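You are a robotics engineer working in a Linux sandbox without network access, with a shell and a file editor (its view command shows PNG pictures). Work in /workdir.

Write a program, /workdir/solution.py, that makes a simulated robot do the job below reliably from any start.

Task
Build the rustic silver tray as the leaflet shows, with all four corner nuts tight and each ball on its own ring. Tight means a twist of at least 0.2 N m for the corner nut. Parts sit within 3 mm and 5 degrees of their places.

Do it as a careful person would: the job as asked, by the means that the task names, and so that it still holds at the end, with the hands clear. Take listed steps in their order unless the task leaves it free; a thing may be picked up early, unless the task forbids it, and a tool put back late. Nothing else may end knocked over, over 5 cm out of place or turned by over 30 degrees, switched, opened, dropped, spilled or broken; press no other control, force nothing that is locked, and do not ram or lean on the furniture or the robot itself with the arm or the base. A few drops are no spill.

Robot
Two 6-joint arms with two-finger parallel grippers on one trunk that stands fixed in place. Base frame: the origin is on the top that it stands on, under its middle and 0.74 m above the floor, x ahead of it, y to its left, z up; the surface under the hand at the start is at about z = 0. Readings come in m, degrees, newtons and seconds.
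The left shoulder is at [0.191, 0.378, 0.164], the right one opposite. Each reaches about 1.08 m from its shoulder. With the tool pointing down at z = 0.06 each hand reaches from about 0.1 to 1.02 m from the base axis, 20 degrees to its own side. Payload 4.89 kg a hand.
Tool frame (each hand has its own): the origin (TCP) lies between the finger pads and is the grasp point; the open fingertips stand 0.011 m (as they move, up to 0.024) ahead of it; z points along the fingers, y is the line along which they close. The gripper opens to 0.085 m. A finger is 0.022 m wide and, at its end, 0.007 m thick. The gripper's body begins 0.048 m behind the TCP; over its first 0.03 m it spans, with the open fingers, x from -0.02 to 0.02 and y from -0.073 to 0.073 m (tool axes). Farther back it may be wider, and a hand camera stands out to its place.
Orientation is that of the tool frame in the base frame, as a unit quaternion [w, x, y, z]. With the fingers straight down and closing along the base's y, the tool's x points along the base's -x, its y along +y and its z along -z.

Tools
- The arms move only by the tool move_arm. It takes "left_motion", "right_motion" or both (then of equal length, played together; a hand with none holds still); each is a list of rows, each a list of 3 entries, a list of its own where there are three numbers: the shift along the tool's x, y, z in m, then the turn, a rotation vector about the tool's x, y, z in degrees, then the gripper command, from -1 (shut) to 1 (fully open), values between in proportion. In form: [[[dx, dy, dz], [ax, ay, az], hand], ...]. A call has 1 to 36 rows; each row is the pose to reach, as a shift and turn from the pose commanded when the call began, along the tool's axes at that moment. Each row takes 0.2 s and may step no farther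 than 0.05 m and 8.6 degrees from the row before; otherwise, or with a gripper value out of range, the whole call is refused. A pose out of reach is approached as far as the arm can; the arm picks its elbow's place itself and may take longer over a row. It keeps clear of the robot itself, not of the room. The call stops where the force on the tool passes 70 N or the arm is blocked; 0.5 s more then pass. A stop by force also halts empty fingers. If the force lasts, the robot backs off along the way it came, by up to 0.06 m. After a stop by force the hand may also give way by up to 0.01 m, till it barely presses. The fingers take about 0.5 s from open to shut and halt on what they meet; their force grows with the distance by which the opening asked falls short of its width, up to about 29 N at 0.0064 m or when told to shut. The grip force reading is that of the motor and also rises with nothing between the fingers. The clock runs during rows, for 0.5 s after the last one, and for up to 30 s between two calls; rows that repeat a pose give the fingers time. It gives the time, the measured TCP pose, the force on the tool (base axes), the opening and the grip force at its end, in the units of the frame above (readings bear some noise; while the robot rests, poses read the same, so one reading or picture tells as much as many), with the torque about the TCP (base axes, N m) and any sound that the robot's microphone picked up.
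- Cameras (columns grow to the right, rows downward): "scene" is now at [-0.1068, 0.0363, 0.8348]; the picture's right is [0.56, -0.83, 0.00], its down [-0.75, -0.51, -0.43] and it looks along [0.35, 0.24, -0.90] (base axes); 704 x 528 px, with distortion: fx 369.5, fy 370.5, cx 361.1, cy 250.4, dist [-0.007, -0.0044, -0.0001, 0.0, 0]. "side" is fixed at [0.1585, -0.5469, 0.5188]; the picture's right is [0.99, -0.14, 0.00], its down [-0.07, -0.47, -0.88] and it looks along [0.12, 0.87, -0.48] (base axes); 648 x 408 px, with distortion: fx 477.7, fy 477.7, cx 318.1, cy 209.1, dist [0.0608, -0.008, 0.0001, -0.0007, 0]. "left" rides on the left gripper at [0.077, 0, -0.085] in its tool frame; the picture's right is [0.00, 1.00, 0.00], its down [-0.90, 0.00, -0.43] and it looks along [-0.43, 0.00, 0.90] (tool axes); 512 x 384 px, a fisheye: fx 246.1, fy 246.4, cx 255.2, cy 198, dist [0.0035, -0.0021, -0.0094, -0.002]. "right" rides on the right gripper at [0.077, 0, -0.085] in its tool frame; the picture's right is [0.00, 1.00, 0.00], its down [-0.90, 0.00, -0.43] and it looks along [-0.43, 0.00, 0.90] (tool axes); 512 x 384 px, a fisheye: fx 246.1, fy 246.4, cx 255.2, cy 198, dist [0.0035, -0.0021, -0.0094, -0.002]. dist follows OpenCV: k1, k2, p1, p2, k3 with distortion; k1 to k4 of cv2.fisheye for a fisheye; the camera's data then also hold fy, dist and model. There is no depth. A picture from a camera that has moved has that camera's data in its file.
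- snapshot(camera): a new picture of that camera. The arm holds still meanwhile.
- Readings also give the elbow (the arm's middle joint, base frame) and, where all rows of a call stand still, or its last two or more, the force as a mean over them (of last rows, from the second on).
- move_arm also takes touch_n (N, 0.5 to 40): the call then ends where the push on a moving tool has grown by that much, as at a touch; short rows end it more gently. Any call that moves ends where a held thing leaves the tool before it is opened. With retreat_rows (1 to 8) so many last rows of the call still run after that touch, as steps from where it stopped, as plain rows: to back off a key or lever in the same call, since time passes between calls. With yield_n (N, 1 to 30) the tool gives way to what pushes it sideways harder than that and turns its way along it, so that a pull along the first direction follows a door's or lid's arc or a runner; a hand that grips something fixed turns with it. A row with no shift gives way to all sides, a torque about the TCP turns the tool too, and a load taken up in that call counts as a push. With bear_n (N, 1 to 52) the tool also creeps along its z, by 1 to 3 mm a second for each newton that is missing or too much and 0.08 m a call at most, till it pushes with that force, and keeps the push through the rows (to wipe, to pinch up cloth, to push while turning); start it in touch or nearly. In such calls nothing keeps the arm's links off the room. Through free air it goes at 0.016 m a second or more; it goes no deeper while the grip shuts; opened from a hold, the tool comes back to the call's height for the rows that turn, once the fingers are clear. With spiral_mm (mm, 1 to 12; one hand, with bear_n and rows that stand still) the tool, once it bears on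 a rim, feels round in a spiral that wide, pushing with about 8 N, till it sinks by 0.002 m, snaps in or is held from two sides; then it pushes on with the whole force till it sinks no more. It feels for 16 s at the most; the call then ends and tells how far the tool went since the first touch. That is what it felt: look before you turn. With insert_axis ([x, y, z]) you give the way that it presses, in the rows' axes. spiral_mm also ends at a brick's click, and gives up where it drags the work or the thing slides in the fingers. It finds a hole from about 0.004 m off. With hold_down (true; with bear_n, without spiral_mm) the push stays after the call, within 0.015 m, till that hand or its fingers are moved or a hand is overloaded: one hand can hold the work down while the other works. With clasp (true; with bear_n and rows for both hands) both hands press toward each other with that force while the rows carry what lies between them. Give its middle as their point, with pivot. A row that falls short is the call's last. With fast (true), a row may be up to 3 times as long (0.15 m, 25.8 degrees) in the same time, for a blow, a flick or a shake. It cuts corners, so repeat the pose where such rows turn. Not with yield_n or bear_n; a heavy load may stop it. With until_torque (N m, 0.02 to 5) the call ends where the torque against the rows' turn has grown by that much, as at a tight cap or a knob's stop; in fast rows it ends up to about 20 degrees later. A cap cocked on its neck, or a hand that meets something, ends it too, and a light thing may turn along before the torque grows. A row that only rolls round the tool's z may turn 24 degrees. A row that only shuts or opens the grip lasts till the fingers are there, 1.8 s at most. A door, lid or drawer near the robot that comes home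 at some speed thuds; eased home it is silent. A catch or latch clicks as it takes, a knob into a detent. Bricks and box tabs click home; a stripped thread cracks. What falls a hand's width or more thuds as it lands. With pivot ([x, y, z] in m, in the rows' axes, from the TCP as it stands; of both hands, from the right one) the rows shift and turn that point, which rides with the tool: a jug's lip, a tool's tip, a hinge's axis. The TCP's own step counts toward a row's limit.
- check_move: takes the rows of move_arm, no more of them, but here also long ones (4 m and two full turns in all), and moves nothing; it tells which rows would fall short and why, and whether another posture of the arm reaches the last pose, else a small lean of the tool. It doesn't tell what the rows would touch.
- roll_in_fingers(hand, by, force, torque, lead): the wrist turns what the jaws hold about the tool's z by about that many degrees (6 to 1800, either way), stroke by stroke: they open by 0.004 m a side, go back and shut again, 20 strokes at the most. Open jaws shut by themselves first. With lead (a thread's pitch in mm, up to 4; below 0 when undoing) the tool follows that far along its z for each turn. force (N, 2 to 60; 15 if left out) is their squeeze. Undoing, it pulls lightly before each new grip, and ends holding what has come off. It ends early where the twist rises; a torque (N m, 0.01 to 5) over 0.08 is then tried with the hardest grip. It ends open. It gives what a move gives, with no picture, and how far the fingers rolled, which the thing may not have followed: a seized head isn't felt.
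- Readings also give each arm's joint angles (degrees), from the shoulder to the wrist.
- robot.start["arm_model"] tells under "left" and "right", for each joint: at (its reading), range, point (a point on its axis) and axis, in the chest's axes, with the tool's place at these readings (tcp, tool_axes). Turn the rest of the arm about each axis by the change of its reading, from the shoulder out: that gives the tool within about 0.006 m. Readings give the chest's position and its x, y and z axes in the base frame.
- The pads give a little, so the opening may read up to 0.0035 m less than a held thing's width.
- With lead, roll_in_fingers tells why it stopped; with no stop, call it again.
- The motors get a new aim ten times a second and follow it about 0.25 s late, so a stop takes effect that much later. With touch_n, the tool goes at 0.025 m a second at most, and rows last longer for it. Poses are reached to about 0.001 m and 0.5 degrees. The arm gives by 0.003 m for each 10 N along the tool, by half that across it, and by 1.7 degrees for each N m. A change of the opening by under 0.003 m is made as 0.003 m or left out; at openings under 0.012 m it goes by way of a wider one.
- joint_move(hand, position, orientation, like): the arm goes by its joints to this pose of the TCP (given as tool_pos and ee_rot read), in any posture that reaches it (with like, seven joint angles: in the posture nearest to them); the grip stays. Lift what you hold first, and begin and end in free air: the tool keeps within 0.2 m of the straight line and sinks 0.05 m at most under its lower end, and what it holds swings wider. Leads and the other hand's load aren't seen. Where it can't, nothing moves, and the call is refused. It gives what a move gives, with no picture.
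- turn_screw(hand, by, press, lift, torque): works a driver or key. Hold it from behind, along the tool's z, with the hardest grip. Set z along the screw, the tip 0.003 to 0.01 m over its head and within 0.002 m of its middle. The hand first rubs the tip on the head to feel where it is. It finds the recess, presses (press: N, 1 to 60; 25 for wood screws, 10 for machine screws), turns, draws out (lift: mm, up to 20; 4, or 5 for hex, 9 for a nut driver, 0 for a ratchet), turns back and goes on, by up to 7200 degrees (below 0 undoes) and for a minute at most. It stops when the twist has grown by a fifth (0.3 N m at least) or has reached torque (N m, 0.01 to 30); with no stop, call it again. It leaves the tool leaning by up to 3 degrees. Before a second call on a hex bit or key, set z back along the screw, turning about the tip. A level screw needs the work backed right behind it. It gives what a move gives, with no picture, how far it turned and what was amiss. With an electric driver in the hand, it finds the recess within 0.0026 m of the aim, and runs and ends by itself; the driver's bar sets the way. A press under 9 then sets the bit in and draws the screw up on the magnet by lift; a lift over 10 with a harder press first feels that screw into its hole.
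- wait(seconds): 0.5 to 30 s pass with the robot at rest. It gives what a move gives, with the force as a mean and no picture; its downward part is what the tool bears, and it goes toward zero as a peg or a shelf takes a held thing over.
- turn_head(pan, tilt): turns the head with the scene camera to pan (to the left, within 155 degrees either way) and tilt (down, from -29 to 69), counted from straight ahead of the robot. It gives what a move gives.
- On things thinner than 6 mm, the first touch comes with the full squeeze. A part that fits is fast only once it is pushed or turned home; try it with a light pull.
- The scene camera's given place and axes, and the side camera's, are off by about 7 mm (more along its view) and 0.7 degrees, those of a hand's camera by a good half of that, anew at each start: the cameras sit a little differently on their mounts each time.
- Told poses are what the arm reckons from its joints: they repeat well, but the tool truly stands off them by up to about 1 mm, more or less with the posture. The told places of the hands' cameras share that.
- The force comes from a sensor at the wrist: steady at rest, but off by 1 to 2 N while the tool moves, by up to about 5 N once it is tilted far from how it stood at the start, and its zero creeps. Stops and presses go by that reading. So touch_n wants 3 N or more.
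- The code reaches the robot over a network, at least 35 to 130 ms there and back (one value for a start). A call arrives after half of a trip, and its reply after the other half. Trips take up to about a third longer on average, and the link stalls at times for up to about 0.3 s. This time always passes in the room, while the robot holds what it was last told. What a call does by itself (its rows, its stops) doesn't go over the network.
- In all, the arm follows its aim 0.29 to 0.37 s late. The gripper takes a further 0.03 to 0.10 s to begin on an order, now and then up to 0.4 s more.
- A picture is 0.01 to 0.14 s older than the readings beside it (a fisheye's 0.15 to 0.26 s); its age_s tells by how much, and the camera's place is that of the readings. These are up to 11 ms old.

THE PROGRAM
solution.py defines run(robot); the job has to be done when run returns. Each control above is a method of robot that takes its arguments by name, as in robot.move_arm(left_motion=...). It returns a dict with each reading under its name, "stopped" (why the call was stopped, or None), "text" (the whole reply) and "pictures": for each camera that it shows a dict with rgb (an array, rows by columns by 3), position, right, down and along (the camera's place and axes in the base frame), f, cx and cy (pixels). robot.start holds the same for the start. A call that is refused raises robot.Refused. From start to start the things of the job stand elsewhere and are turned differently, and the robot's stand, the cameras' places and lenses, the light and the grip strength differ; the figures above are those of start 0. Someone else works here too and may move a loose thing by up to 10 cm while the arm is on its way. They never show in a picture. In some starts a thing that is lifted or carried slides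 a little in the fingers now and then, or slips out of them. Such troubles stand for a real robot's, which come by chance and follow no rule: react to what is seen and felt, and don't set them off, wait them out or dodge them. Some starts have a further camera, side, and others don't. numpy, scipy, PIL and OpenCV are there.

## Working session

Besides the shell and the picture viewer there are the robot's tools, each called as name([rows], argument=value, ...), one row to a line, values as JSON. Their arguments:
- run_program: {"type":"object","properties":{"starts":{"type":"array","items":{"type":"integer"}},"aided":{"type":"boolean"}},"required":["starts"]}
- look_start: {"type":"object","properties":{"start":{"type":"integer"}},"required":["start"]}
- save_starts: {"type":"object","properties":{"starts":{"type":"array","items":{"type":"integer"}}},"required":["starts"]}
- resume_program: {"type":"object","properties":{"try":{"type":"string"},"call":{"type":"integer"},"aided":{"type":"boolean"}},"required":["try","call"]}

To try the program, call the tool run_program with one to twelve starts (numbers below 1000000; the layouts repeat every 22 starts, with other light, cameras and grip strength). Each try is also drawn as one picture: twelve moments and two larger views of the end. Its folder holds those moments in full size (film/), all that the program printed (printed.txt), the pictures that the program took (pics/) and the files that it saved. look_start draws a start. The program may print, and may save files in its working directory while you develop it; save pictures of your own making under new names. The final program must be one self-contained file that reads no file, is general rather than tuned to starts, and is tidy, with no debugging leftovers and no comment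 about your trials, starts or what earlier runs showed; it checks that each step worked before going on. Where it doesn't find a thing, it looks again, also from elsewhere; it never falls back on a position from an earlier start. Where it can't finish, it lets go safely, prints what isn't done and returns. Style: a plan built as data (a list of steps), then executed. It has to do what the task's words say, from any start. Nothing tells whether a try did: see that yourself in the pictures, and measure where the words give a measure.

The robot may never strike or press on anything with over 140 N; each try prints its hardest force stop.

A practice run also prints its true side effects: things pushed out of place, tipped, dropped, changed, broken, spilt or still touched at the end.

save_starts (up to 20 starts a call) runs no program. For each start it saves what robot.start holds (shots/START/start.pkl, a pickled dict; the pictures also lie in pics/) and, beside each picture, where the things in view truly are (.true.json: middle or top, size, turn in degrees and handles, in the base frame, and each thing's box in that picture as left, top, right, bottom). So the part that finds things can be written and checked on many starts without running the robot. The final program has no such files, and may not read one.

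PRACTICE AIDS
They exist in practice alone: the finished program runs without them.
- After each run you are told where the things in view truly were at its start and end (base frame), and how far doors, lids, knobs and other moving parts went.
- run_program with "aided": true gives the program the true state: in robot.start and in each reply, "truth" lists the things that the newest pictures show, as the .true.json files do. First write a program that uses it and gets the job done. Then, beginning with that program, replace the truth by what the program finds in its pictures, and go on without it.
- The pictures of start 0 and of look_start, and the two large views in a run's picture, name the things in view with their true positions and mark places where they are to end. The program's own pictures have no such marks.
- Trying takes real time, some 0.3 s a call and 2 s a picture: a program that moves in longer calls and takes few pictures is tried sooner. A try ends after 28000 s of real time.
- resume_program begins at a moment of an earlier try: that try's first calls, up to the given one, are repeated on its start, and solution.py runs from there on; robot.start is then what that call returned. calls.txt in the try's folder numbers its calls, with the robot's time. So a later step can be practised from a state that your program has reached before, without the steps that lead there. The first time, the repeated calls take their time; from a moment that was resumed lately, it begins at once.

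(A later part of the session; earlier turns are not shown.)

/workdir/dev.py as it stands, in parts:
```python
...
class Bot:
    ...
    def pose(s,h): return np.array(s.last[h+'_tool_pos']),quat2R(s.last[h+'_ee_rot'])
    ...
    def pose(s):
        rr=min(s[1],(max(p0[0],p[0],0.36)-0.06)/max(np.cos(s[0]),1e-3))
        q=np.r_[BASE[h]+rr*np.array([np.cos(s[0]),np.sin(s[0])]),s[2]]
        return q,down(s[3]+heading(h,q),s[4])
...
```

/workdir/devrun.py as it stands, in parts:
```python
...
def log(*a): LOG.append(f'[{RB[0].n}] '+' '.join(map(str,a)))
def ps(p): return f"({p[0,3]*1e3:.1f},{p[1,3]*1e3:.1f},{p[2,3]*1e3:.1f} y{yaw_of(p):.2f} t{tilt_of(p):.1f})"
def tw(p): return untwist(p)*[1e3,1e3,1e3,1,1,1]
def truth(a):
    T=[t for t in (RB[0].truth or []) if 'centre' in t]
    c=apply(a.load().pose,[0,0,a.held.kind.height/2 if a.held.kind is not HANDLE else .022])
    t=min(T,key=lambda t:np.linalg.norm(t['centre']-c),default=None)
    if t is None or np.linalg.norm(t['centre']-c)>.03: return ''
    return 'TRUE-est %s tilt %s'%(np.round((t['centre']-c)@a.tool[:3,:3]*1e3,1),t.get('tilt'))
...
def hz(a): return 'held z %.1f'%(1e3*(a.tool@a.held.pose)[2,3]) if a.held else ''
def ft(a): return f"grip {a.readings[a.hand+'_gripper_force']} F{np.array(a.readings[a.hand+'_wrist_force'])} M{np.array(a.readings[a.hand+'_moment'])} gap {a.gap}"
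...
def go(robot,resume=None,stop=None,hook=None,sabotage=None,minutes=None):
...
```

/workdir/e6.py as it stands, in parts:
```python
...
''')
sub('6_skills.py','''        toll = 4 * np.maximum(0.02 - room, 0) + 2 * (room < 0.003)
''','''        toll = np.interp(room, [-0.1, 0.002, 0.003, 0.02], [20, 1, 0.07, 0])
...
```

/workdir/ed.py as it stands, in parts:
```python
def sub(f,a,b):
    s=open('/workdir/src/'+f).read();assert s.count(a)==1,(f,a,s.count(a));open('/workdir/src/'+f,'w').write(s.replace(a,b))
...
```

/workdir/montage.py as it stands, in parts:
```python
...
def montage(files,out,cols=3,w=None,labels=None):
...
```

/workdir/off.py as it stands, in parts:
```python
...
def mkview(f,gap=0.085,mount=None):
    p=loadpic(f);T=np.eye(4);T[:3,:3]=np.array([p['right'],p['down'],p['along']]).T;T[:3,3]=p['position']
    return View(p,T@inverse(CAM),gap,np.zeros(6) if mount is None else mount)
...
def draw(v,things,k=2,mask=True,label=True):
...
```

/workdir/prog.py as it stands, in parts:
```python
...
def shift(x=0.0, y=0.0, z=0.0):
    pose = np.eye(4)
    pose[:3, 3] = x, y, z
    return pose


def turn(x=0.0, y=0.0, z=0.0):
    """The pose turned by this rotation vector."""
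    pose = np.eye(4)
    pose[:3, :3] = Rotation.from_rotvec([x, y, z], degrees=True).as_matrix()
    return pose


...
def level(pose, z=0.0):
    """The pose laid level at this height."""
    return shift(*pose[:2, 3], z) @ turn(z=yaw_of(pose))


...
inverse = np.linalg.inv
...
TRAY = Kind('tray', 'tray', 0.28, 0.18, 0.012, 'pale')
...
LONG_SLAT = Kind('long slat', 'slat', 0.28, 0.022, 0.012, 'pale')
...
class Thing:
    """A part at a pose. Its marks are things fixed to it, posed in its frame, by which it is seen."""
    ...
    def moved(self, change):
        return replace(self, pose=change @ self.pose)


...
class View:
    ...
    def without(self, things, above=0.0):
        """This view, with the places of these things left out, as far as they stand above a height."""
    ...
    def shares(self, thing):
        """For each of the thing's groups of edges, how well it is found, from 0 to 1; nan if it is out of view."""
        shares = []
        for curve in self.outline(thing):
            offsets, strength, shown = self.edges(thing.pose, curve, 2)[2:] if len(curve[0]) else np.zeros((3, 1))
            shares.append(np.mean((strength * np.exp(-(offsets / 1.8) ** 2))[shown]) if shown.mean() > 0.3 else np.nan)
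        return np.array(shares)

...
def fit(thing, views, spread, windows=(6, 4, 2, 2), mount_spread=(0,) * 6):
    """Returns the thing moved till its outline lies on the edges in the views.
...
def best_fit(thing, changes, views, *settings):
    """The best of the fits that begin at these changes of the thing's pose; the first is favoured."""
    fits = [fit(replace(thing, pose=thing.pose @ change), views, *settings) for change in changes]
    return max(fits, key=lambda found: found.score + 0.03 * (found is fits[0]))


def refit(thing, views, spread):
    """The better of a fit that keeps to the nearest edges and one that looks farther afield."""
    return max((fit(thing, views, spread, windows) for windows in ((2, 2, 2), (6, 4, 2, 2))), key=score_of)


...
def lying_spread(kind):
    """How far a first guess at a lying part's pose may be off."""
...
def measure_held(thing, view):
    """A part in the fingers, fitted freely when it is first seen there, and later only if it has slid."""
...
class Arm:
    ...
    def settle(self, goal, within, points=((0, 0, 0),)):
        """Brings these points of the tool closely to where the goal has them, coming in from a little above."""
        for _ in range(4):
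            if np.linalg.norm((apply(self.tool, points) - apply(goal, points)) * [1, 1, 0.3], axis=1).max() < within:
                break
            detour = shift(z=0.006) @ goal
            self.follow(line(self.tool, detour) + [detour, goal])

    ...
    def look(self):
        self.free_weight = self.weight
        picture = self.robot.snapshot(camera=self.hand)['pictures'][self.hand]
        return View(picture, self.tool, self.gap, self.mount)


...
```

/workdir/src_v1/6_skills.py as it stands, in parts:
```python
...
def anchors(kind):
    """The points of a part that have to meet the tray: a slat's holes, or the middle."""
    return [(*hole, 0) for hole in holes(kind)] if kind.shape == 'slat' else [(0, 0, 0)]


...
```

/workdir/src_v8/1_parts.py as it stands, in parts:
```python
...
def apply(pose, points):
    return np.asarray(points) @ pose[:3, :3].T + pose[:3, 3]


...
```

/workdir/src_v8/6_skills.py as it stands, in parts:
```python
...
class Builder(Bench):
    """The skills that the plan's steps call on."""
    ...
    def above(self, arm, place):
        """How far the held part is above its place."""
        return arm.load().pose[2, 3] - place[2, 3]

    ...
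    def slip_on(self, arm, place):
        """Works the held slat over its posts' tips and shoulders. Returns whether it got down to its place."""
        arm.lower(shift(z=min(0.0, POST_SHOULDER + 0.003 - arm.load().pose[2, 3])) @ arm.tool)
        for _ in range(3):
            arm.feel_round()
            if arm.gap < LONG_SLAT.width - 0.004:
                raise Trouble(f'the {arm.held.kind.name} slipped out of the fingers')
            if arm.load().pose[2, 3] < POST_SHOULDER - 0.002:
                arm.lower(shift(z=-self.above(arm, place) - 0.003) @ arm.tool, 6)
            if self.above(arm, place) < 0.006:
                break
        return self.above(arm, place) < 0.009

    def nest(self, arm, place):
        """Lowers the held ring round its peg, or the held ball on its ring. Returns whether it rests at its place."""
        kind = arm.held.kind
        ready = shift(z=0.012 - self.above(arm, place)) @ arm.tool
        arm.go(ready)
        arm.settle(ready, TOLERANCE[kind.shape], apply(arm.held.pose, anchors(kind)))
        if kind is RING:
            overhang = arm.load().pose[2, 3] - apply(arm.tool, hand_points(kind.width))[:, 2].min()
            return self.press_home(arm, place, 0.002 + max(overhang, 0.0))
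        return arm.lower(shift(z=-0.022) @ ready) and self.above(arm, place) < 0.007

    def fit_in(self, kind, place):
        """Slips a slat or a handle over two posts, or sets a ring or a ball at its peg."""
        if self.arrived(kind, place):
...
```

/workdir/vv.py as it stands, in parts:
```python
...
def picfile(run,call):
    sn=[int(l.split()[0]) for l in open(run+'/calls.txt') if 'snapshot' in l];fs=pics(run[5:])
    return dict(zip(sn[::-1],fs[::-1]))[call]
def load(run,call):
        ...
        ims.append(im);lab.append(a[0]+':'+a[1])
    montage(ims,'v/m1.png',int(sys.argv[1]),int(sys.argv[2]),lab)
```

```bash
cd /workdir && sed -n 1,260p src/2_vision.py
```

```text
# ---------------------------------------------------------------- seeing

def sample(image, pixels):
    """The image's values at these (column, row) places."""
    places = pixels.reshape(len(pixels), -1, 2).astype(np.float32)
    values = cv2.remap(image, places, None, cv2.INTER_LINEAR)
    return values.reshape(pixels.shape[:-1] + image.shape[2:])


def colour_size(change):
    """The size of changes in red, green and blue; hue counts for more than brightness."""
    light = change.mean(axis=-1, keepdims=True)
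    return np.linalg.norm(light + 2.5 * (change - light), axis=-1) / np.sqrt(3)


def is_colour(tones, colour):
    low, high = COLOURS[colour]
    return ((tones > low) & (tones < high)).all(axis=-1)


class View:
    """One picture of a hand camera. The mount is that camera's correction, shared by its views."""

    def __init__(self, picture, tool, gap, mount):
        self.lens, self.tool, self.mount = picture, tool, mount
        axes = np.array([picture['right'], picture['down'], picture['along']], float).T
        self.told = shift(*picture['position'])
        self.told[:3, :3] = Rotation.from_matrix(axes).as_matrix()
        rgb = picture['rgb'].astype(np.float32) + 4
        rows, columns = np.indices(rgb.shape[:2])
        lit = np.hypot(columns - picture['cx'], rows - picture['cy']) < 1.05 * picture['f']
        self.clear = cv2.erode(lit.astype(np.uint8), np.ones((5, 5), np.uint8), borderValue=0)
        for points in gripper_boxes(gap):
            self.hide(apply(tool, points))
        logs = np.log(cv2.GaussianBlur(rgb, (0, 0), 0.8))
        seen = logs[self.clear > 0]
        warmth = seen[:, 0] - seen[:, 2]
        wooden = (warmth > np.percentile(warmth, 92) - 0.15) & (seen[:, 1] > np.percentile(seen[:, 1], 35))
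        wood = np.median(seen[wooden] if wooden.any() else seen, axis=0)
        self.image = rgb / np.exp(wood)
        red, green, blue = np.moveaxis(logs - wood, 2, 0)
        self.tones = np.dstack([(red + green + blue) / 3, red - green, green - blue])

    def camera(self):
        return self.told @ twist(self.mount)

    def project(self, points, camera=None):
        x, y, z = np.moveaxis(apply(inverse(self.camera() if camera is None else camera), points), -1, 0)
        aside = np.hypot(x, y) + 1e-12
        angle = np.minimum(np.arctan2(aside, z), 1.4)
        scale = angle * np.polyval([*self.lens['dist'][::-1], 1], angle ** 2) / aside
        lens = self.lens
        return np.stack([lens['f'] * x * scale + lens['cx'], lens['fy'] * y * scale + lens['cy']], -1)

    def hide(self, points):
        """Marks the convex body with these corners as standing in the way."""
        rim = self.project(silhouette(points, self.camera()[:3, 3], 120)[0])
        polygon = [np.round(rim).astype(np.int32)]
        cv2.fillPoly(self.clear, polygon, 0)
        cv2.polylines(self.clear, polygon, True, 0, 7)

    def without(self, things, above=0.0):
        """This view, with the places of these things left out, as far as they stand above a height."""
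        view = copy.copy(self)
        view.clear = self.clear.copy()
        for hull in (hull for thing in things for hull in hulls(thing)):
            if hull[:, 2].max() > above + 0.002:
                view.hide(np.maximum(hull, [-9, -9, above]))
        return view

    def shows(self, pixels):
        return sample(self.clear, pixels) > 0

    def edges(self, pose, curve, window):
        """Looks across each point of a posed curve for the likeliest edge within so many pixels."""
        points, tangents, excess = curve
        pixels = self.project(apply(pose, points))
        along = unit(self.project(apply(pose, points + tangents * 1e-4)) - pixels)
        inward = along[:, ::-1] * [-1, 1]
        steps = np.arange(-window - 1, window + 1.01, 0.25)
        line = pixels[:, None] + steps[:, None] * inward[:, None]
        before, middle, after = (sample(self.image, line + k * along[:, None]) for k in (-1, 0, 1))
        profile, steps = (before + middle + after) / 3, steps[4:-4]
        change = profile[:, 8:] - profile[:, :-8]
        slope, drift = colour_size(change), colour_size((after - before)[:, 4:-4])
        polarity = np.where((change * excess[:, None]).sum(axis=2) < 0, 0.3, 1.0)
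        belief = polarity * slope ** 2 / (slope ** 2 + 3 * drift ** 2 + 1e-9)
        best = (np.arange(len(points)), np.argmax(slope * belief * np.exp(-0.5 * (steps / window) ** 2), axis=1))
        crest = np.maximum(slope - 0.6 * slope[best][:, None], 0) * (abs(steps - steps[best[1], None]) < 1.3)
        offsets = crest @ steps / (crest.sum(axis=1) + 1e-9)
        contrast = slope[best] / (profile[:, 4:-4].mean(axis=2)[best] + 0.1)
        strength = np.clip((contrast - 0.03) / 0.09, 0, 1) * belief[best]
        return pixels + offsets[:, None] * inward, inward, offsets, strength, self.shows(pixels)

    def outline(self, thing):
        """The thing's groups of edges, in its own frame, as they face this camera."""
        return edges_of(thing, apply(inverse(thing.pose), self.camera()[:3, 3]))

    def shares(self, thing):
        """For each of the thing's groups of edges, how well it is found, from 0 to 1; nan if it is out of view."""
        shares = []
        for curve in self.outline(thing):
            offsets, strength, shown = self.edges(thing.pose, curve, 2)[2:] if len(curve[0]) else np.zeros((3, 1))
            shares.append(np.mean((strength * np.exp(-(offsets / 1.8) ** 2))[shown]) if shown.mean() > 0.3 else np.nan)
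        return np.array(shares)

    def tones_at(self, points):
        pixels = self.project(points)
        return sample(self.tones, pixels)[self.shows(pixels)]

    def has_colours(self, thing):
        for points, colour in patches(thing.kind):
            tones = self.tones_at(apply(thing.pose, points))
            if len(tones) < 3 or not is_colour(np.median(tones, axis=0), colour):
                return False
        return True

    def rate(self, thing):
        """How surely the picture shows the whole thing at its pose, from 0 to 1."""
        shown = self.shows(self.project(apply(thing.pose, join(self.outline(thing))[0]))).mean()
        return self.has_colours(thing) * match(thing, [self]) * min(1.0, shown / 0.75)

    def stands_out(self, thing):
        """Whether a thing's surroundings are other than pale, as those of a print on the leaflet are."""
        around = self.tones_at(apply(thing.pose, circle(thing.kind.length / 2 + 0.008, thing.kind.height / 2)[0]))
        return len(around) > 8 and is_colour(around, 'pale').mean() < 0.3

    def grain(self, floor):
        """How clearly the streaks show where they would run on a floor at this pose."""
        lines = np.array([np.linspace([x - 0.015, y, FLOOR.height], [x + 0.015, y, FLOOR.height]) for x, y in STREAKS])
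        pixels = [self.project(apply(floor, lines + [0, aside, 0])) for aside in (-0.003, 0, 0.003)]
        right, middle, left = (sample(self.tones, line)[..., 0] for line in pixels)
        return np.mean(np.clip(right + left - 2 * middle, -0.3, 0.3) * self.shows(pixels[1]))


def score_of(thing):
    return thing.score


def match(thing, views):
    """How well the thing's edges are found where the views show them, from 0 to 1."""
    groups = np.transpose([view.shares(thing) for view in views])
    shares = [np.nanmean(group) for group in groups if not np.isnan(group).all()]
    if len(shares) < (1 if thing.kind.length < 0.1 else 2):
        return 0.0
    return np.median(shares) if thing.kind is TRAY else (np.mean(shares) + min(shares)) / 2


def fit(thing, views, spread, windows=(6, 4, 2, 2), mount_spread=(0,) * 6):
    """Returns the thing moved till its outline lies on the edges in the views.

    The spread tells how far its pose may be off, along and about its own axes.
    With a mount_spread, the mount of the one camera that took the views is corrected as well.
    """
    start, first_mount = thing.pose, views[0].mount.copy()
    scale = np.r_[spread, mount_spread]
    values, free = np.zeros(12), np.flatnonzero(scale)
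    for window in windows:
        found = []
        for view in views:
            curve = join(view.outline(thing))
            pixels, normals, _, strength, shown = view.edges(thing.pose, curve, window)
            found.append((curve[0], pixels, normals, strength * shown))

        def misses(trial):
            pose, remount = start @ twist(trial[:6] * scale[:6]), (trial - values)[6:] * scale[6:]
            seen = [view.project(apply(pose, edges[0]), view.told @ twist(view.mount + remount))
                    for view, edges in zip(views, found)]
            return np.concatenate([((place - edges[1]) * edges[2]).sum(axis=1) for place, edges in zip(seen, found)])

        miss = misses(values)
        slopes = np.stack([(misses(values + 1e-3 * np.eye(12)[k]) - miss) / 1e-3 for k in free], axis=1)
        trust, step = np.concatenate([edges[3] for edges in found]), np.zeros(len(free))
        for width in window * np.array([1.0, 0.5, 0.3, 0.2, 0.2]):
            weights = trust / (1 + ((miss + slopes @ step) / width) ** 2) / (0.6 * window) ** 2
            step = -np.linalg.solve(slopes.T * weights @ slopes + np.eye(len(free)),
                                    slopes.T @ (weights * miss) + values[free])
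        values[free] += step
        views[0].mount[:] = first_mount + values[6:] * scale[6:]
        thing = replace(thing, pose=start @ twist(values[:6] * scale[:6]))
    return replace(thing, score=match(thing, views))


def best_fit(thing, changes, views, *settings):
    """The best of the fits that begin at these changes of the thing's pose; the first is favoured."""
    fits = [fit(replace(thing, pose=thing.pose @ change), views, *settings) for change in changes]
    return max(fits, key=lambda found: found.score + 0.03 * (found is fits[0]))


def refit(thing, views, spread):
    """The better of a fit that keeps to the nearest edges and one that looks farther afield."""
    return max((fit(thing, views, spread, windows) for windows in ((2, 2, 2), (6, 4, 2, 2))), key=score_of)


def moved_lengthwise(thing, views, reach):
    """A long thing, shifted along its length to where it matches best."""
    moves = (replace(thing, pose=thing.pose @ shift(x)) for x in np.arange(-reach, reach + 0.001, 0.002))
    return max(moves, key=lambda moved: match(moved, views))


def lying_spread(kind):
    """How far a first guess at a lying part's pose may be off."""
    if kind.shape in ('floor', 'tray'):
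        return [0.01, 0.01, 0.001, 0, 0, 4]
    if is_round(kind):
        return [0.01, 0.01, 0.003, 0, 0, 0]
    return [0.01, 0.01, 0.003, 0, 2, 4] if kind.length > 0.1 else [0.01, 0.01, 0.003, 0, 0, 10]


def distinct_yaws(kind):
    """The turns about the upright under which a part has to be looked for."""
    if is_round(kind):
        return np.zeros(1)
    widest = 180 if kind.upright is HANDLE else 90
    return np.arange(-widest, widest, 2 if kind.length > 0.1 else 10)


def level_grid(middle, across):
    """The points of a square, level grid round a middle."""
    return np.stack(np.broadcast_arrays(across[:, None], across, 0.0), axis=-1) + middle


def edge_field(image, blur, faint):
    """An image's edges as complex numbers: twice their direction, and a size that nears 1 unless they are faint."""
    image = cv2.GaussianBlur(np.float32(image), (0, 0), blur)
    down, right = (cv2.Sobel(image, cv2.CV_32F, *order) / 8 for order in ((0, 1), (1, 0)))
    field = ((down + 1j * right) ** 2).sum(axis=2).astype(np.complex64)
    return field / (abs(field) + faint ** 2)


def guesses(view, thing, radius):
    """Level poses within the radius of the thing's, where edges run as its own do seen from above."""
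    kind = thing.kind
    cell = 0.002 if kind.length > 0.1 else 0.001
    size = fft.next_fast_len(int((2 * radius + kind.length + 0.02) / cell))
    points, tangents, _ = join(edges_of(thing, np.array([0, 0, 9.0])))
    across = (np.arange(size) - size // 2) * cell
    z = thing.pose[2, 3]
    ground = level_grid(thing.pose[:3, 3] + [0, 0, np.median(points[:, 2])], across)
    pixels = view.project(ground)
    field = edge_field(sample(view.tones, pixels) * [1, 2.5, 2.5], 0.001 / cell, 15 * cell) * view.shows(pixels)
    blur = np.exp(-2 * (np.pi * 0.001 * fft.fftfreq(size, cell)) ** 2).astype(np.float32)
    spectrum = fft.fft2(field) * blur[:, None] * blur
    best, yaws = np.zeros((size, size), np.float32), np.zeros((size, size))
    for yaw in yaw_of(thing.pose) + distinct_yaws(kind):
        cells = np.round(apply(turn(z=yaw), points)[:, :2] / cell).astype(int) % size
        runs = apply(turn(z=yaw), tangents)
        stencil = np.zeros((size, size), np.complex64)
        np.add.at(stencil, tuple(cells.T), -(runs[:, 0] + 1j * runs[:, 1]) ** 2 / len(points))
        match = fft.ifft2(spectrum * fft.fft2(stencil).conj()).real
        yaws[match > best] = yaw
        best = np.maximum(best, match)
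    best *= np.hypot(across[:, None], across) < radius
    peaks = np.argwhere((best > 0.15) & (best == cv2.dilate(best, np.ones((9, 9), np.uint8))))
    peaks = sorted(map(tuple, peaks), key=lambda peak: -best[peak])[:40]
    return [shift(*ground[peak][:2], z) @ turn(z=yaws[peak]) for peak in peaks]
```

```bash
cd /workdir && cat > ev22.py <<'E'
import pickle,devrun
from vv import *
from devrun import ps,tw
b=pickle.load(open('runs/069_start97/state3.pkl','rb'));m=b.arms[0].mount
run='runs/066_start97'
V={c:mkview(picfile(run,c),0.022,m.copy()) for c in (82,84,89,93,102)}
held=Thing(LONG_SLAT,shift(-.030,0,.0257)@turn(x=180))
tray=replace(b.tray,pose=shift(.385,.339)@turn(z=-88))
built=[Thing(LONG_SLAT,tray.pose@shift(0,.075,.012))]
ims=[]
for c,v in V.items():
    t=measure_held(held.moved(v.tool),v);held=t.moved(inverse(v.tool))
    free=fit(t,[v],[.004,.001,.004,0,5,.3],(10,6,4,2,2))
    print(c,'tool',ps(v.tool),'held',tw(held.pose@turn(x=180)),'%.2f'%t.score,'free',tw(inverse(v.tool)@free.pose@turn(x=180)),'%.2f'%free.score)
    if c>82:
        w=v.without([t]+built);tr=refit(tray,[w],lying_spread(TRAY));print('   tray',ps(tr.pose),'%.2f'%tr.score,w.shares(tr), 'slat in tray',tw(inverse(level(tr.pose)@shift(0,-.075))@t.pose))
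        ims.append(draw(w,[t,tr],3,label=False)[0:1150,200:1100])
montage(ims,'v/m1.png',4,480,[str(c) for c in V][1:])
E
python3 ev22.py
```

```text
Traceback (most recent call last):
  File "/workdir/ev22.py", line 12, in <module>
    t=measure_held(held.moved(v.tool),v);held=t.moved(inverse(v.tool))
  File "/workdir/prog.py", line 749, in measure_held
    thing = fit(thing, [view], spread)
  File "/workdir/devrun.py", line 42, in fit2
    who=[sys._getframe(i).f_code.co_name for i in range(1,7)]
         ~~~~~~~~~~~~~^^^
ValueError: call stack is not deep enough
```

View /workdir/v/m1.png

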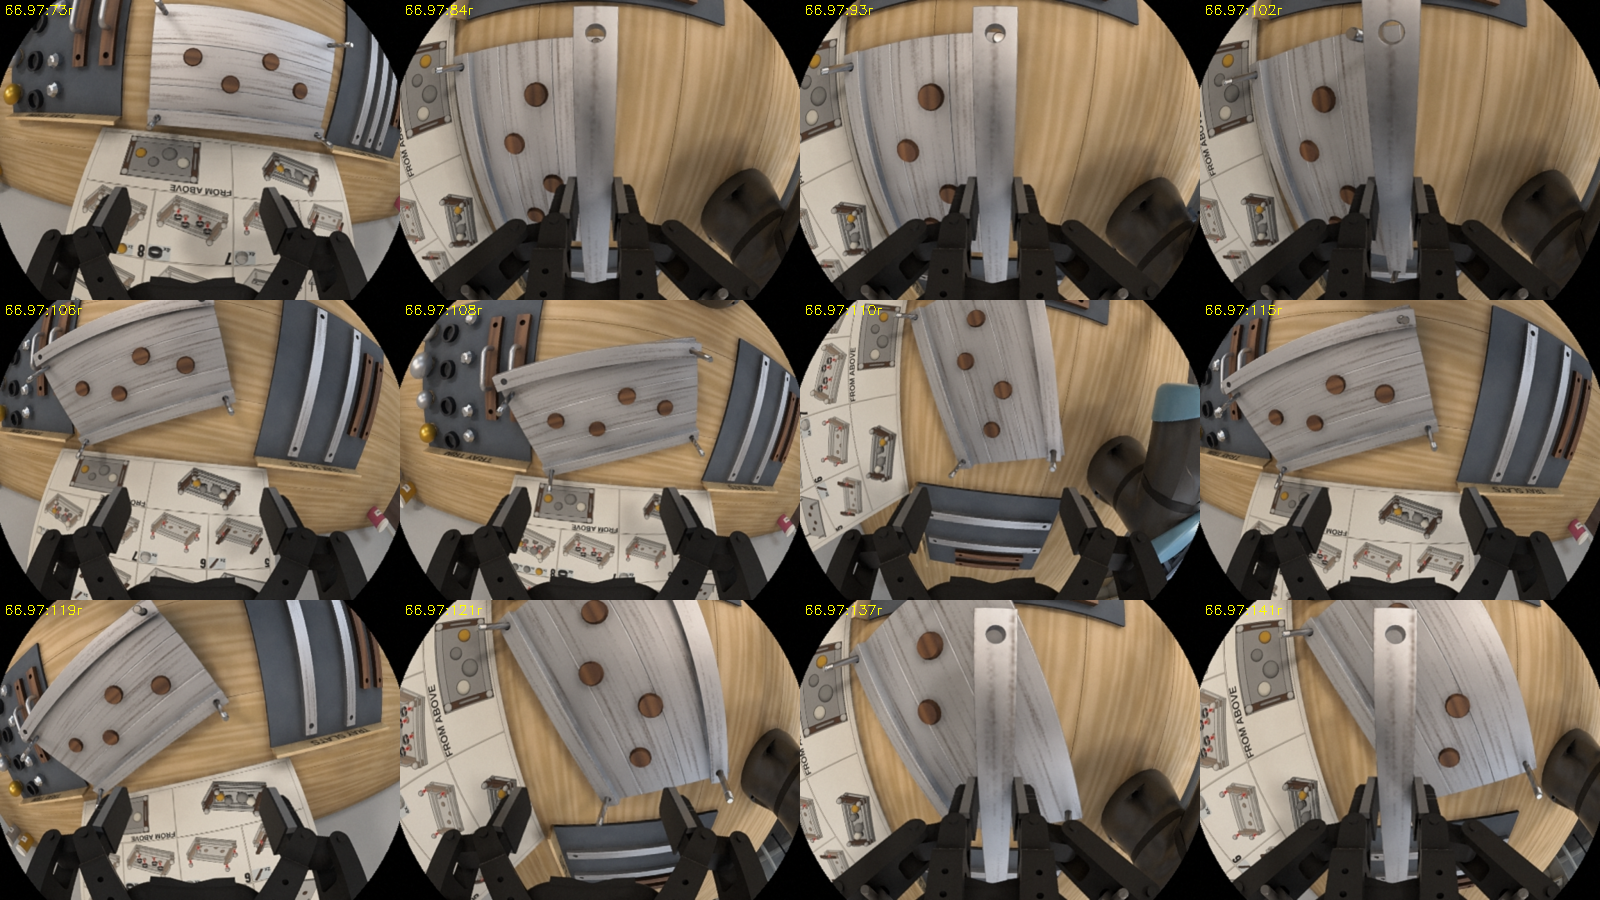

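```bash
cd /workdir && sed -i 's/^b=pickle.load/P.fit=devrun._fit;fit=P.fit\nb=pickle.load/' ev22.py && python3 ev22.py
```

```text
82 tool (288.4,623.3,84.7 y0.34 t0.6) held [-30.41   0.3   25.7   -0.     0.     0.31] 0.94 free [-30.38   0.17  25.34   0.    -0.32   0.4 ] 0.94
84 tool (312.4,307.4,125.0 y92.05 t0.7) held [-30.41   0.3   25.7   -0.     0.     0.31] 0.94 free [-30.04   0.32  26.87   0.    -0.16   0.34] 0.72
   tray (385.5,339.9,-0.0 y-87.96 t0.0) 0.95 [ nan 0.9  0.95 0.97] slat in tray [-0.5   0.37 99.23 -0.3  -0.1  -0.31]
89 tool (314.0,307.1,101.8 y92.07 t0.3) held [-30.41   0.3   25.7   -0.     0.     0.31] 0.94 free [-29.91   0.41  27.68   0.    -0.03   0.25] 0.67
   tray (385.4,340.0,-0.0 y-87.92 t0.0) 0.95 [ nan 0.91 0.95 0.96] slat in tray [-0.    1.96 76.02 -0.3  -0.16 -0.31]
93 tool (313.0,307.4,102.3 y92.59 t0.0) held [-30.41   0.3   25.7   -0.     0.     0.31] 0.94 free [-30.31  -0.01  23.14   0.    -1.78   0.38] 0.69
   tray (385.3,340.1,-0.0 y-87.92 t0.0) 0.95 [ nan 0.94 0.95 0.96] slat in tray [-0.43  1.08 76.6   0.13  0.    0.19]
102 tool (313.5,306.8,125.5 y92.25 t0.5) held [-30.41   0.3   25.7   -0.     0.     0.31] 0.94 free [-29.11   0.2   29.21  -0.03  11.52  -0.15] 0.64
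   tray (387.1,339.7,0.1 y-87.47 t0.0) 0.13 [ nan 0.13 0.1  0.15] slat in tray [-0.8  -0.12 99.74  0.13 -0.09 -0.6 ]
```

View /workdir/v/m1.png

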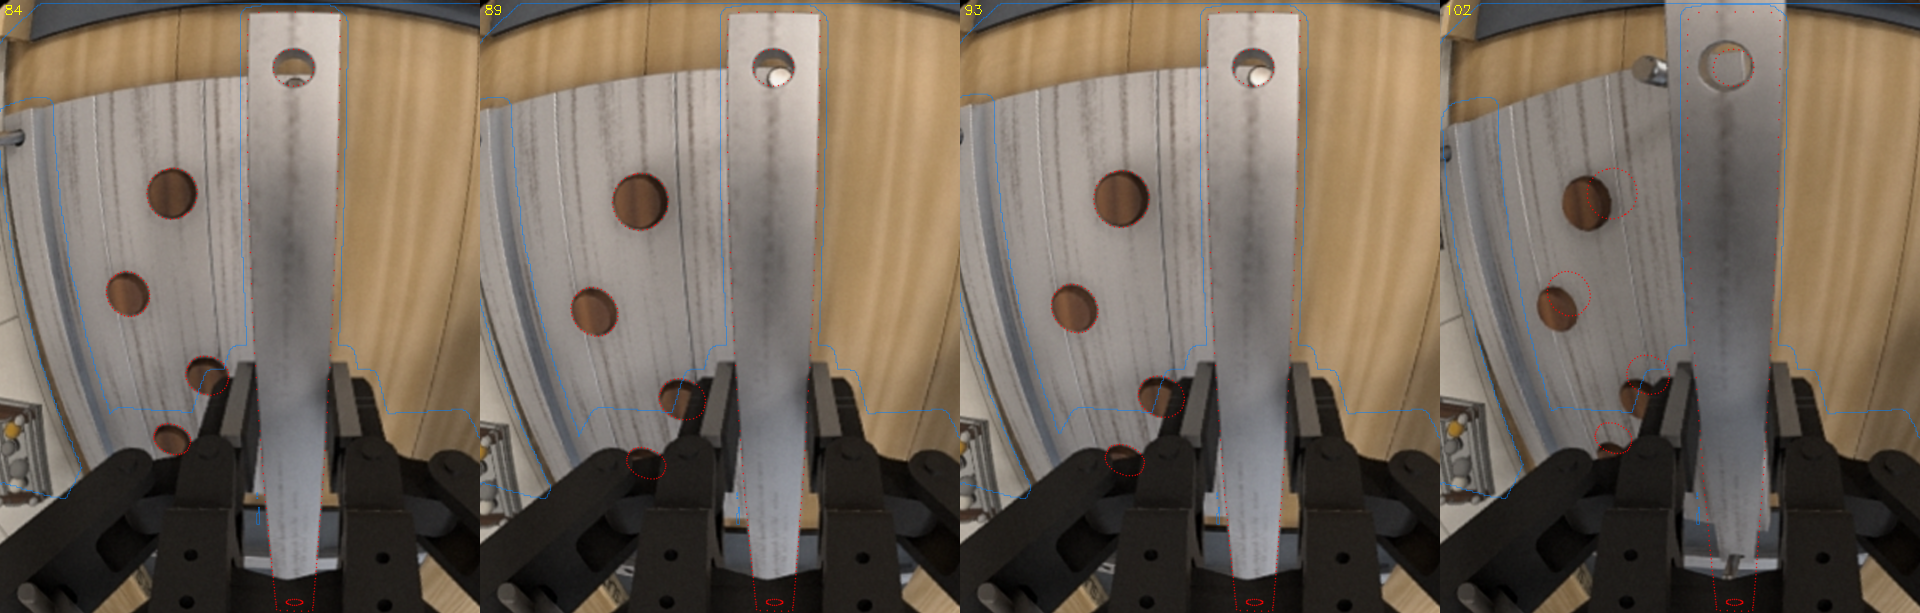

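```bash
cd /workdir && grep -n "^def level" -A6 src/1_parts.py; grep -n "^def holes" -A5 src/1_parts.py
python3 - <<'E'
from ed import *
sub('6_skills.py','''            if self.above(arm, place) < 0.006:
                break
        return self.above(arm, place) < 0.009
''','''            if self.above(arm, place) < 0.006:
                break
        if self.above(arm, place) < 0.009:
            return True
        self.uncant(arm)
        return False

    def uncant(self, arm):
        """Levels the held slat about its higher hole: canted, it would wedge on a post and lift the tray."""
        slat = arm.load()
        pinch = apply(inverse(arm.held.pose), [0, 0, 0.02])
        pitches = [shift(*pinch) @ turn(y=pitch) @ shift(*-pinch) for pitch in (0, -5, 5, -10, 10)]
        slat = best_fit(slat, pitches, [arm.look()], [0.002, 0, 0.001, 0, 2, 0], (6, 4, 2, 2))
        arm.held = slat.moved(inverse(arm.tool))
        high = max((slat.pose @ shift(*hole) for hole in anchors(slat.kind)), key=lambda pose: pose[2, 3])
        arm.go(level(high, high[2, 3]) @ inverse(high) @ arm.tool)
''')
E
cat > exp7.py <<'E'
import devrun
from devrun import *
def hook(b):
    old=Builder.slip_on;done=set();rng=np.random.default_rng(int(b.arms[0].readings['right_tool_pos'][0]*1e4)%1000)
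    def trayt():
        return [(np.round(np.array(t['centre'])*1e3),t.get('yaw'),t.get('tilt')) for t in (RB[0].truth or []) if 'floor' in t.get('name','')]
    def slip_on(s,arm,place):
        key=len(s.mounted)
        if key in done: return old(s,arm,place)
        done.add(key);load=arm.load();end=rng.integers(2);hole=anchors(load.kind)[end];miss=rng.choice([-1,1])*rng.uniform(.003,.005)
        p=load.pose@shift(*hole);goal=p@turn(z=np.degrees(miss/2/hole[0]))@inverse(p)@arm.tool
        arm.settle(goal,.0007,apply(arm.held.pose,anchors(load.kind)))
        log('  SABOTAGE engaged hole x(tool) %.0f miss %.1f'%(1e3*apply(arm.held.pose,hole)[0],miss*1e3),'tray',trayt())
        return old(s,arm,place)
    Builder.slip_on=slip_on
    un=Builder.uncant
    def uncant(s,arm):
        arm.look();log('  BEFORE',hz(arm),truth(arm),'tray',trayt())
        un(s,arm);arm.look();log('  UNCANT',tw(arm.held.pose@turn(x=180)),'%.2f'%arm.held.score,hz(arm),truth(arm),ft(arm),'tray',trayt())
    Builder.uncant=uncant
def run(robot): devrun.go(robot,stop=10,hook=hook,minutes=20)
E
python3 build.py && printf 'import sys; sys.path.insert(0,"/workdir")\nfrom exp7 import run\n' > solution.py
```

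```text
60:def level(pose, z=0.0):
61-    """The pose laid level at this height."""
62-    return shift(*pose[:2, 3], z) @ turn(z=yaw_of(pose))
63-
64-
65-def apart(pose, other):
66-    """The level distance between two poses."""
167:def holes(kind):
168-    return [(side * (kind.length / 2 - HOLE_INSET), 0.0) for side in (1, -1)]
169-
170-
171-def part_of(kind):
172-    return kind.upright or kind
```

run_program(starts=[97,98,17,2], aided=true)

```text
start 97: the program ran to its end; ended at 829 s after 368 calls; force stops 0; side effects: tray long1 is still touched; picture: runs/070_start97/film.png
truly, at the start (base frame, m): plank floor middle [0.306, 0.329, 0.035], turned -83.0 degrees; long slat middle [0.318, 0.53, 0.014], turned 0.0 degrees; long slat middle [0.318, 0.576, 0.014], turned 0.0 degrees; long slat middle [0.318, 0.622, 0.014], turned 0.0 degrees; long slat middle [0.318, 0.668, 0.014], turned 0.0 degrees; short slat middle [0.303, 0.714, 0.014], turned 0.0 degrees; short slat middle [0.303, 0.76, 0.014], turned 0.0 degrees; tray handle middle [0.303, 0.132, 0.03], turned 0.0 degrees; tray handle middle [0.303, 0.082, 0.03], turned 0.0 degrees; ball ring middle [0.226, -0.029, 0.016], turned -90.0 degrees; white plastered ball middle [0.208, -0.093, 0.033], turned -90.0 degrees; ball ring middle [0.299, -0.029, 0.016], turned -90.0 degrees; large silver ball middle [0.281, -0.093, 0.039], turned -90.0 degrees; ball ring middle [0.372, -0.029, 0.016], turned -90.0 degrees; small silver ball middle [0.354, -0.093, 0.029], turned -90.0 degrees; ball ring middle [0.445, -0.029, 0.016], turned -90.0 degrees
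truly, at the end (base frame, m): plank floor middle [0.34, 0.353, 0.04], turned -137.0 degrees; long slat middle [0.446, 0.265, 0.017], turned 73.0 degrees; long slat middle [0.391, 0.299, 0.041], turned 43.0 degrees; long slat middle [0.391, 0.299, 0.026], turned 43.0 degrees; long slat middle [0.318, 0.668, 0.014], turned 0.0 degrees; short slat middle [0.303, 0.714, 0.014], turned 0.0 degrees; short slat middle [0.303, 0.76, 0.014], turned 0.0 degrees; tray handle middle [0.302, 0.132, 0.03], turned 0.0 degrees; tray handle middle [0.303, 0.082, 0.03], turned 0.0 degrees; ball ring middle [0.226, -0.029, 0.016], turned -90.0 degrees; white plastered ball middle [0.208, -0.093, 0.033], turned -90.0 degrees; ball ring middle [0.299, -0.029, 0.016], turned -90.0 degrees; large silver ball middle [0.281, -0.093, 0.039], turned -90.0 degrees; ball ring middle [0.372, -0.029, 0.016], turned -90.0 degrees; small silver ball middle [0.354, -0.093, 0.029], turned -90.0 degrees; ball ring middle [0.445, -0.029, 0.016], turned -90.0 degrees
79 layer 1: long slat 1: the left arm did not get to [0.39 0.4  0.2 ]: st
141 layer 1: long slat 1: the long slat does not sit at its place
188 layer 1: long slat 1: the long slat does not go down to its place
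247 layer 1: long slat 1: the long slat does not go down to its place
304 layer 1: long slat 1: the long slat does not go down to its place
368 layer 1: long slat 1: the long slat does not go down to its place
repeated trouble
real 694

start 98: the program ran to its end; ended at 648 s after 246 calls; force stops 0; side effects: tray long0 is still touched; picture: runs/070_start98/film.png
truly, at the start (base frame, m): plank floor middle [0.293, -0.224, 0.035], turned -17.0 degrees; long slat middle [0.368, -0.02, 0.014], turned 0.0 degrees; long slat middle [0.368, 0.026, 0.014], turned 0.0 degrees; long slat middle [0.368, 0.072, 0.014], turned 0.0 degrees; long slat middle [0.368, 0.118, 0.014], turned 0.0 degrees; short slat middle [0.353, 0.164, 0.014], turned 0.0 degrees; short slat middle [0.267, 0.243, 0.01], turned 0.0 degrees; tray handle middle [0.353, -0.418, 0.03], turned 0.0 degrees; tray handle middle [0.353, -0.468, 0.03], turned 0.0 degrees; ball ring middle [0.276, -0.579, 0.016], turned -90.0 degrees; white plastered ball middle [0.229, -0.661, 0.031], turned 56.0 degrees; ball ring middle [0.349, -0.579, 0.016], turned -90.0 degrees; large silver ball middle [0.331, -0.643, 0.039], turned -90.0 degrees; ball ring middle [0.422, -0.579, 0.016], turned -90.0 degrees; small silver ball middle [0.404, -0.643, 0.029], turned -90.0 degrees; ball ring middle [0.495, -0.579, 0.016], turned -90.0 degrees
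truly, at the end (base frame, m): plank floor middle [0.276, -0.066, 0.047], turned -99.0 degrees; long slat middle [0.421, -0.246, 0.179], turned 34.0 degrees; long slat middle [0.363, 0.038, 0.014], turned -4.0 degrees; long slat middle [0.368, 0.081, 0.014], turned -4.0 degrees; long slat middle [0.368, 0.118, 0.014], turned 0.0 degrees; short slat middle [0.353, 0.164, 0.014], turned 0.0 degrees; short slat middle [0.267, 0.243, 0.01], turned 0.0 degrees; tray handle middle [0.353, -0.418, 0.03], turned 0.0 degrees; tray handle middle [0.353, -0.468, 0.03], turned 0.0 degrees; ball ring middle [0.276, -0.579, 0.016], turned -90.0 degrees; white plastered ball middle [0.229, -0.661, 0.031], turned 56.0 degrees; ball ring middle [0.349, -0.579, 0.016], turned -90.0 degrees; large silver ball middle [0.331, -0.643, 0.039], turned -90.0 degrees; ball ring middle [0.422, -0.579, 0.016], turned -90.0 degrees; small silver ball middle [0.404, -0.643, 0.029], turned -90.0 degrees; ball ring middle [0.495, -0.579, 0.016], turned -90.0 degrees
88 layer 1: long slat 1: the right arm did not get to [ 0.36 -0.21  0.15]
132 layer 1: long slat 1: the tray is not in sight
170 layer 1: long slat 1: the tray is not in sight
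208 layer 1: long slat 1: the tray is not in sight
246 layer 1: long slat 1: the tray is not in sight
repeated trouble
real 442

start 17: the program ran to its end; ended at 1408 s after 489 calls; force stops 3, the hardest at 79 N; side effects: none; picture: runs/070_start17/film.png
truly, at the start (base frame, m): plank floor middle [0.312, 0.328, 0.035], turned -92.0 degrees; long slat middle [0.318, 0.53, 0.014], turned 0.0 degrees; long slat middle [0.318, 0.576, 0.014], turned 0.0 degrees; long slat middle [0.318, 0.622, 0.014], turned 0.0 degrees; long slat middle [0.318, 0.668, 0.014], turned 0.0 degrees; short slat middle [0.303, 0.714, 0.014], turned 0.0 degrees; short slat middle [0.356, 0.801, 0.012], turned 150.0 degrees; tray handle middle [0.303, 0.132, 0.03], turned 0.0 degrees; tray handle middle [0.303, 0.082, 0.03], turned 0.0 degrees; ball ring middle [0.226, -0.029, 0.016], turned -90.0 degrees; white plastered ball middle [0.208, -0.093, 0.033], turned -90.0 degrees; ball ring middle [0.299, -0.029, 0.016], turned -90.0 degrees; large silver ball middle [0.281, -0.093, 0.039], turned -90.0 degrees; ball ring middle [0.372, -0.029, 0.016], turned -90.0 degrees; small silver ball middle [0.354, -0.093, 0.029], turned -90.0 degrees; ball ring middle [0.434, -0.006, 0.016], turned 165.0 degrees
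truly, at the end (base frame, m): plank floor middle [0.507, -0.316, 0.074], turned -94.0 degrees; long slat middle [0.578, -0.316, 0.043], turned -94.0 degrees; long slat middle [0.318, 0.576, 0.014], turned 0.0 degrees; long slat middle [0.371, 0.333, 0.006], turned 75.0 degrees; long slat middle [0.29, 0.681, 0.014], turned 0.0 degrees; short slat middle [0.303, 0.714, 0.014], turned 0.0 degrees; short slat middle [0.356, 0.801, 0.012], turned 150.0 degrees; tray handle middle [0.541, -0.093, 0.011], turned -38.0 degrees; tray handle middle [0.434, -0.204, 0.019], turned -77.0 degrees; ball ring middle [0.288, -0.159, 0.016], turned -147.0 degrees; white plastered ball middle [0.072, -0.312, 0.023], turned 53.0 degrees; ball ring middle [0.257, -0.202, 0.016], turned -135.0 degrees; large silver ball middle [0.374, -0.349, 0.036], turned 66.0 degrees; ball ring middle [0.385, -0.25, 0.016], turned -155.0 degrees; small silver ball middle [0.403, -0.285, 0.028], turned -77.0 degrees; ball ring middle [0.444, -0.291, 0.016], turned 125.0 degrees
121 layer 1: long slat 2: the long slat does not go down to its place
154 layer 1: long slat 2: the long slat lies far off its place in the fing
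157 layer 1: long slat 2: the right arm did not get to [ 0.29 -0.26  0.06]
160 layer 1: long slat 2: the right arm did not get to [ 0.32 -0.33  0.06]
164 layer 1: long slat 2: the right arm did not get to [ 0.35 -0.42  0.06]
206 layer 1: long slat 2: the long slat lies far off its place in the fing
253 layer 1: long slat 2: the tray is not in sight
291 layer 1: long slat 2: the tray is not in sight
325 layer 1: long slat 2: the fingers missed the long slat
356 layer 1: long slat 2: the left arm did not get to [0.37 0.33 0.15]: st
489 layer 1: long slat 2: the fingers missed the toppled long slat
out of real time
real 1202

start 2: the program ran to its end; ended at 582 s after 238 calls; force stops 0; side effects: tray long2 is still touched; picture: runs/070_start2/film.png
truly, at the start (base frame, m): plank floor middle [0.272, -0.201, 0.035], turned 15.0 degrees; long slat middle [0.368, -0.02, 0.014], turned 0.0 degrees; long slat middle [0.368, 0.026, 0.014], turned 0.0 degrees; long slat middle [0.368, 0.072, 0.014], turned 0.0 degrees; long slat middle [0.368, 0.118, 0.014], turned 0.0 degrees; short slat middle [0.353, 0.164, 0.014], turned 0.0 degrees; short slat middle [0.353, 0.21, 0.014], turned 0.0 degrees; tray handle middle [0.353, -0.418, 0.03], turned 0.0 degrees; tray handle middle [0.353, -0.468, 0.03], turned 0.0 degrees; ball ring middle [0.276, -0.579, 0.016], turned -90.0 degrees; white plastered ball middle [0.258, -0.643, 0.033], turned -90.0 degrees; ball ring middle [0.349, -0.579, 0.016], turned -90.0 degrees; large silver ball middle [0.331, -0.643, 0.039], turned -90.0 degrees; ball ring middle [0.422, -0.579, 0.016], turned -90.0 degrees; small silver ball middle [0.404, -0.643, 0.029], turned -90.0 degrees; ball ring middle [0.495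, -0.579, 0.016], turned -90.0 degrees
truly, at the end (base frame, m): plank floor middle [0.414, -0.358, 0.065], turned 114.0 degrees; long slat middle [0.346, -0.392, 0.053], turned -66.0 degrees; long slat middle [0.369, 0.026, 0.014], turned 0.0 degrees; long slat middle [0.444, -0.235, 0.18], turned 34.0 degrees; long slat middle [0.368, 0.118, 0.014], turned 0.0 degrees; short slat middle [0.353, 0.164, 0.014], turned 0.0 degrees; short slat middle [0.353, 0.21, 0.014], turned 0.0 degrees; tray handle middle [0.355, -0.441, 0.022], turned 2.0 degrees; tray handle middle [0.353, -0.469, 0.03], turned 0.0 degrees; ball ring middle [0.276, -0.579, 0.016], turned -90.0 degrees; white plastered ball middle [0.258, -0.643, 0.033], turned -90.0 degrees; ball ring middle [0.349, -0.579, 0.016], turned -90.0 degrees; large silver ball middle [0.331, -0.643, 0.039], turned -90.0 degrees; ball ring middle [0.422, -0.579, 0.016], turned -90.0 degrees; small silver ball middle [0.404, -0.643, 0.029], turned -90.0 degrees; ball ring middle [0.495, -0.579, 0.016], turned -90.0 degrees
123 layer 1: long slat 2: the tray is not in sight
162 layer 1: long slat 2: the tray is not in sight
200 layer 1: long slat 2: the tray is not in sight
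238 layer 1: long slat 2: the tray is not in sight
repeated trouble
real 392
```

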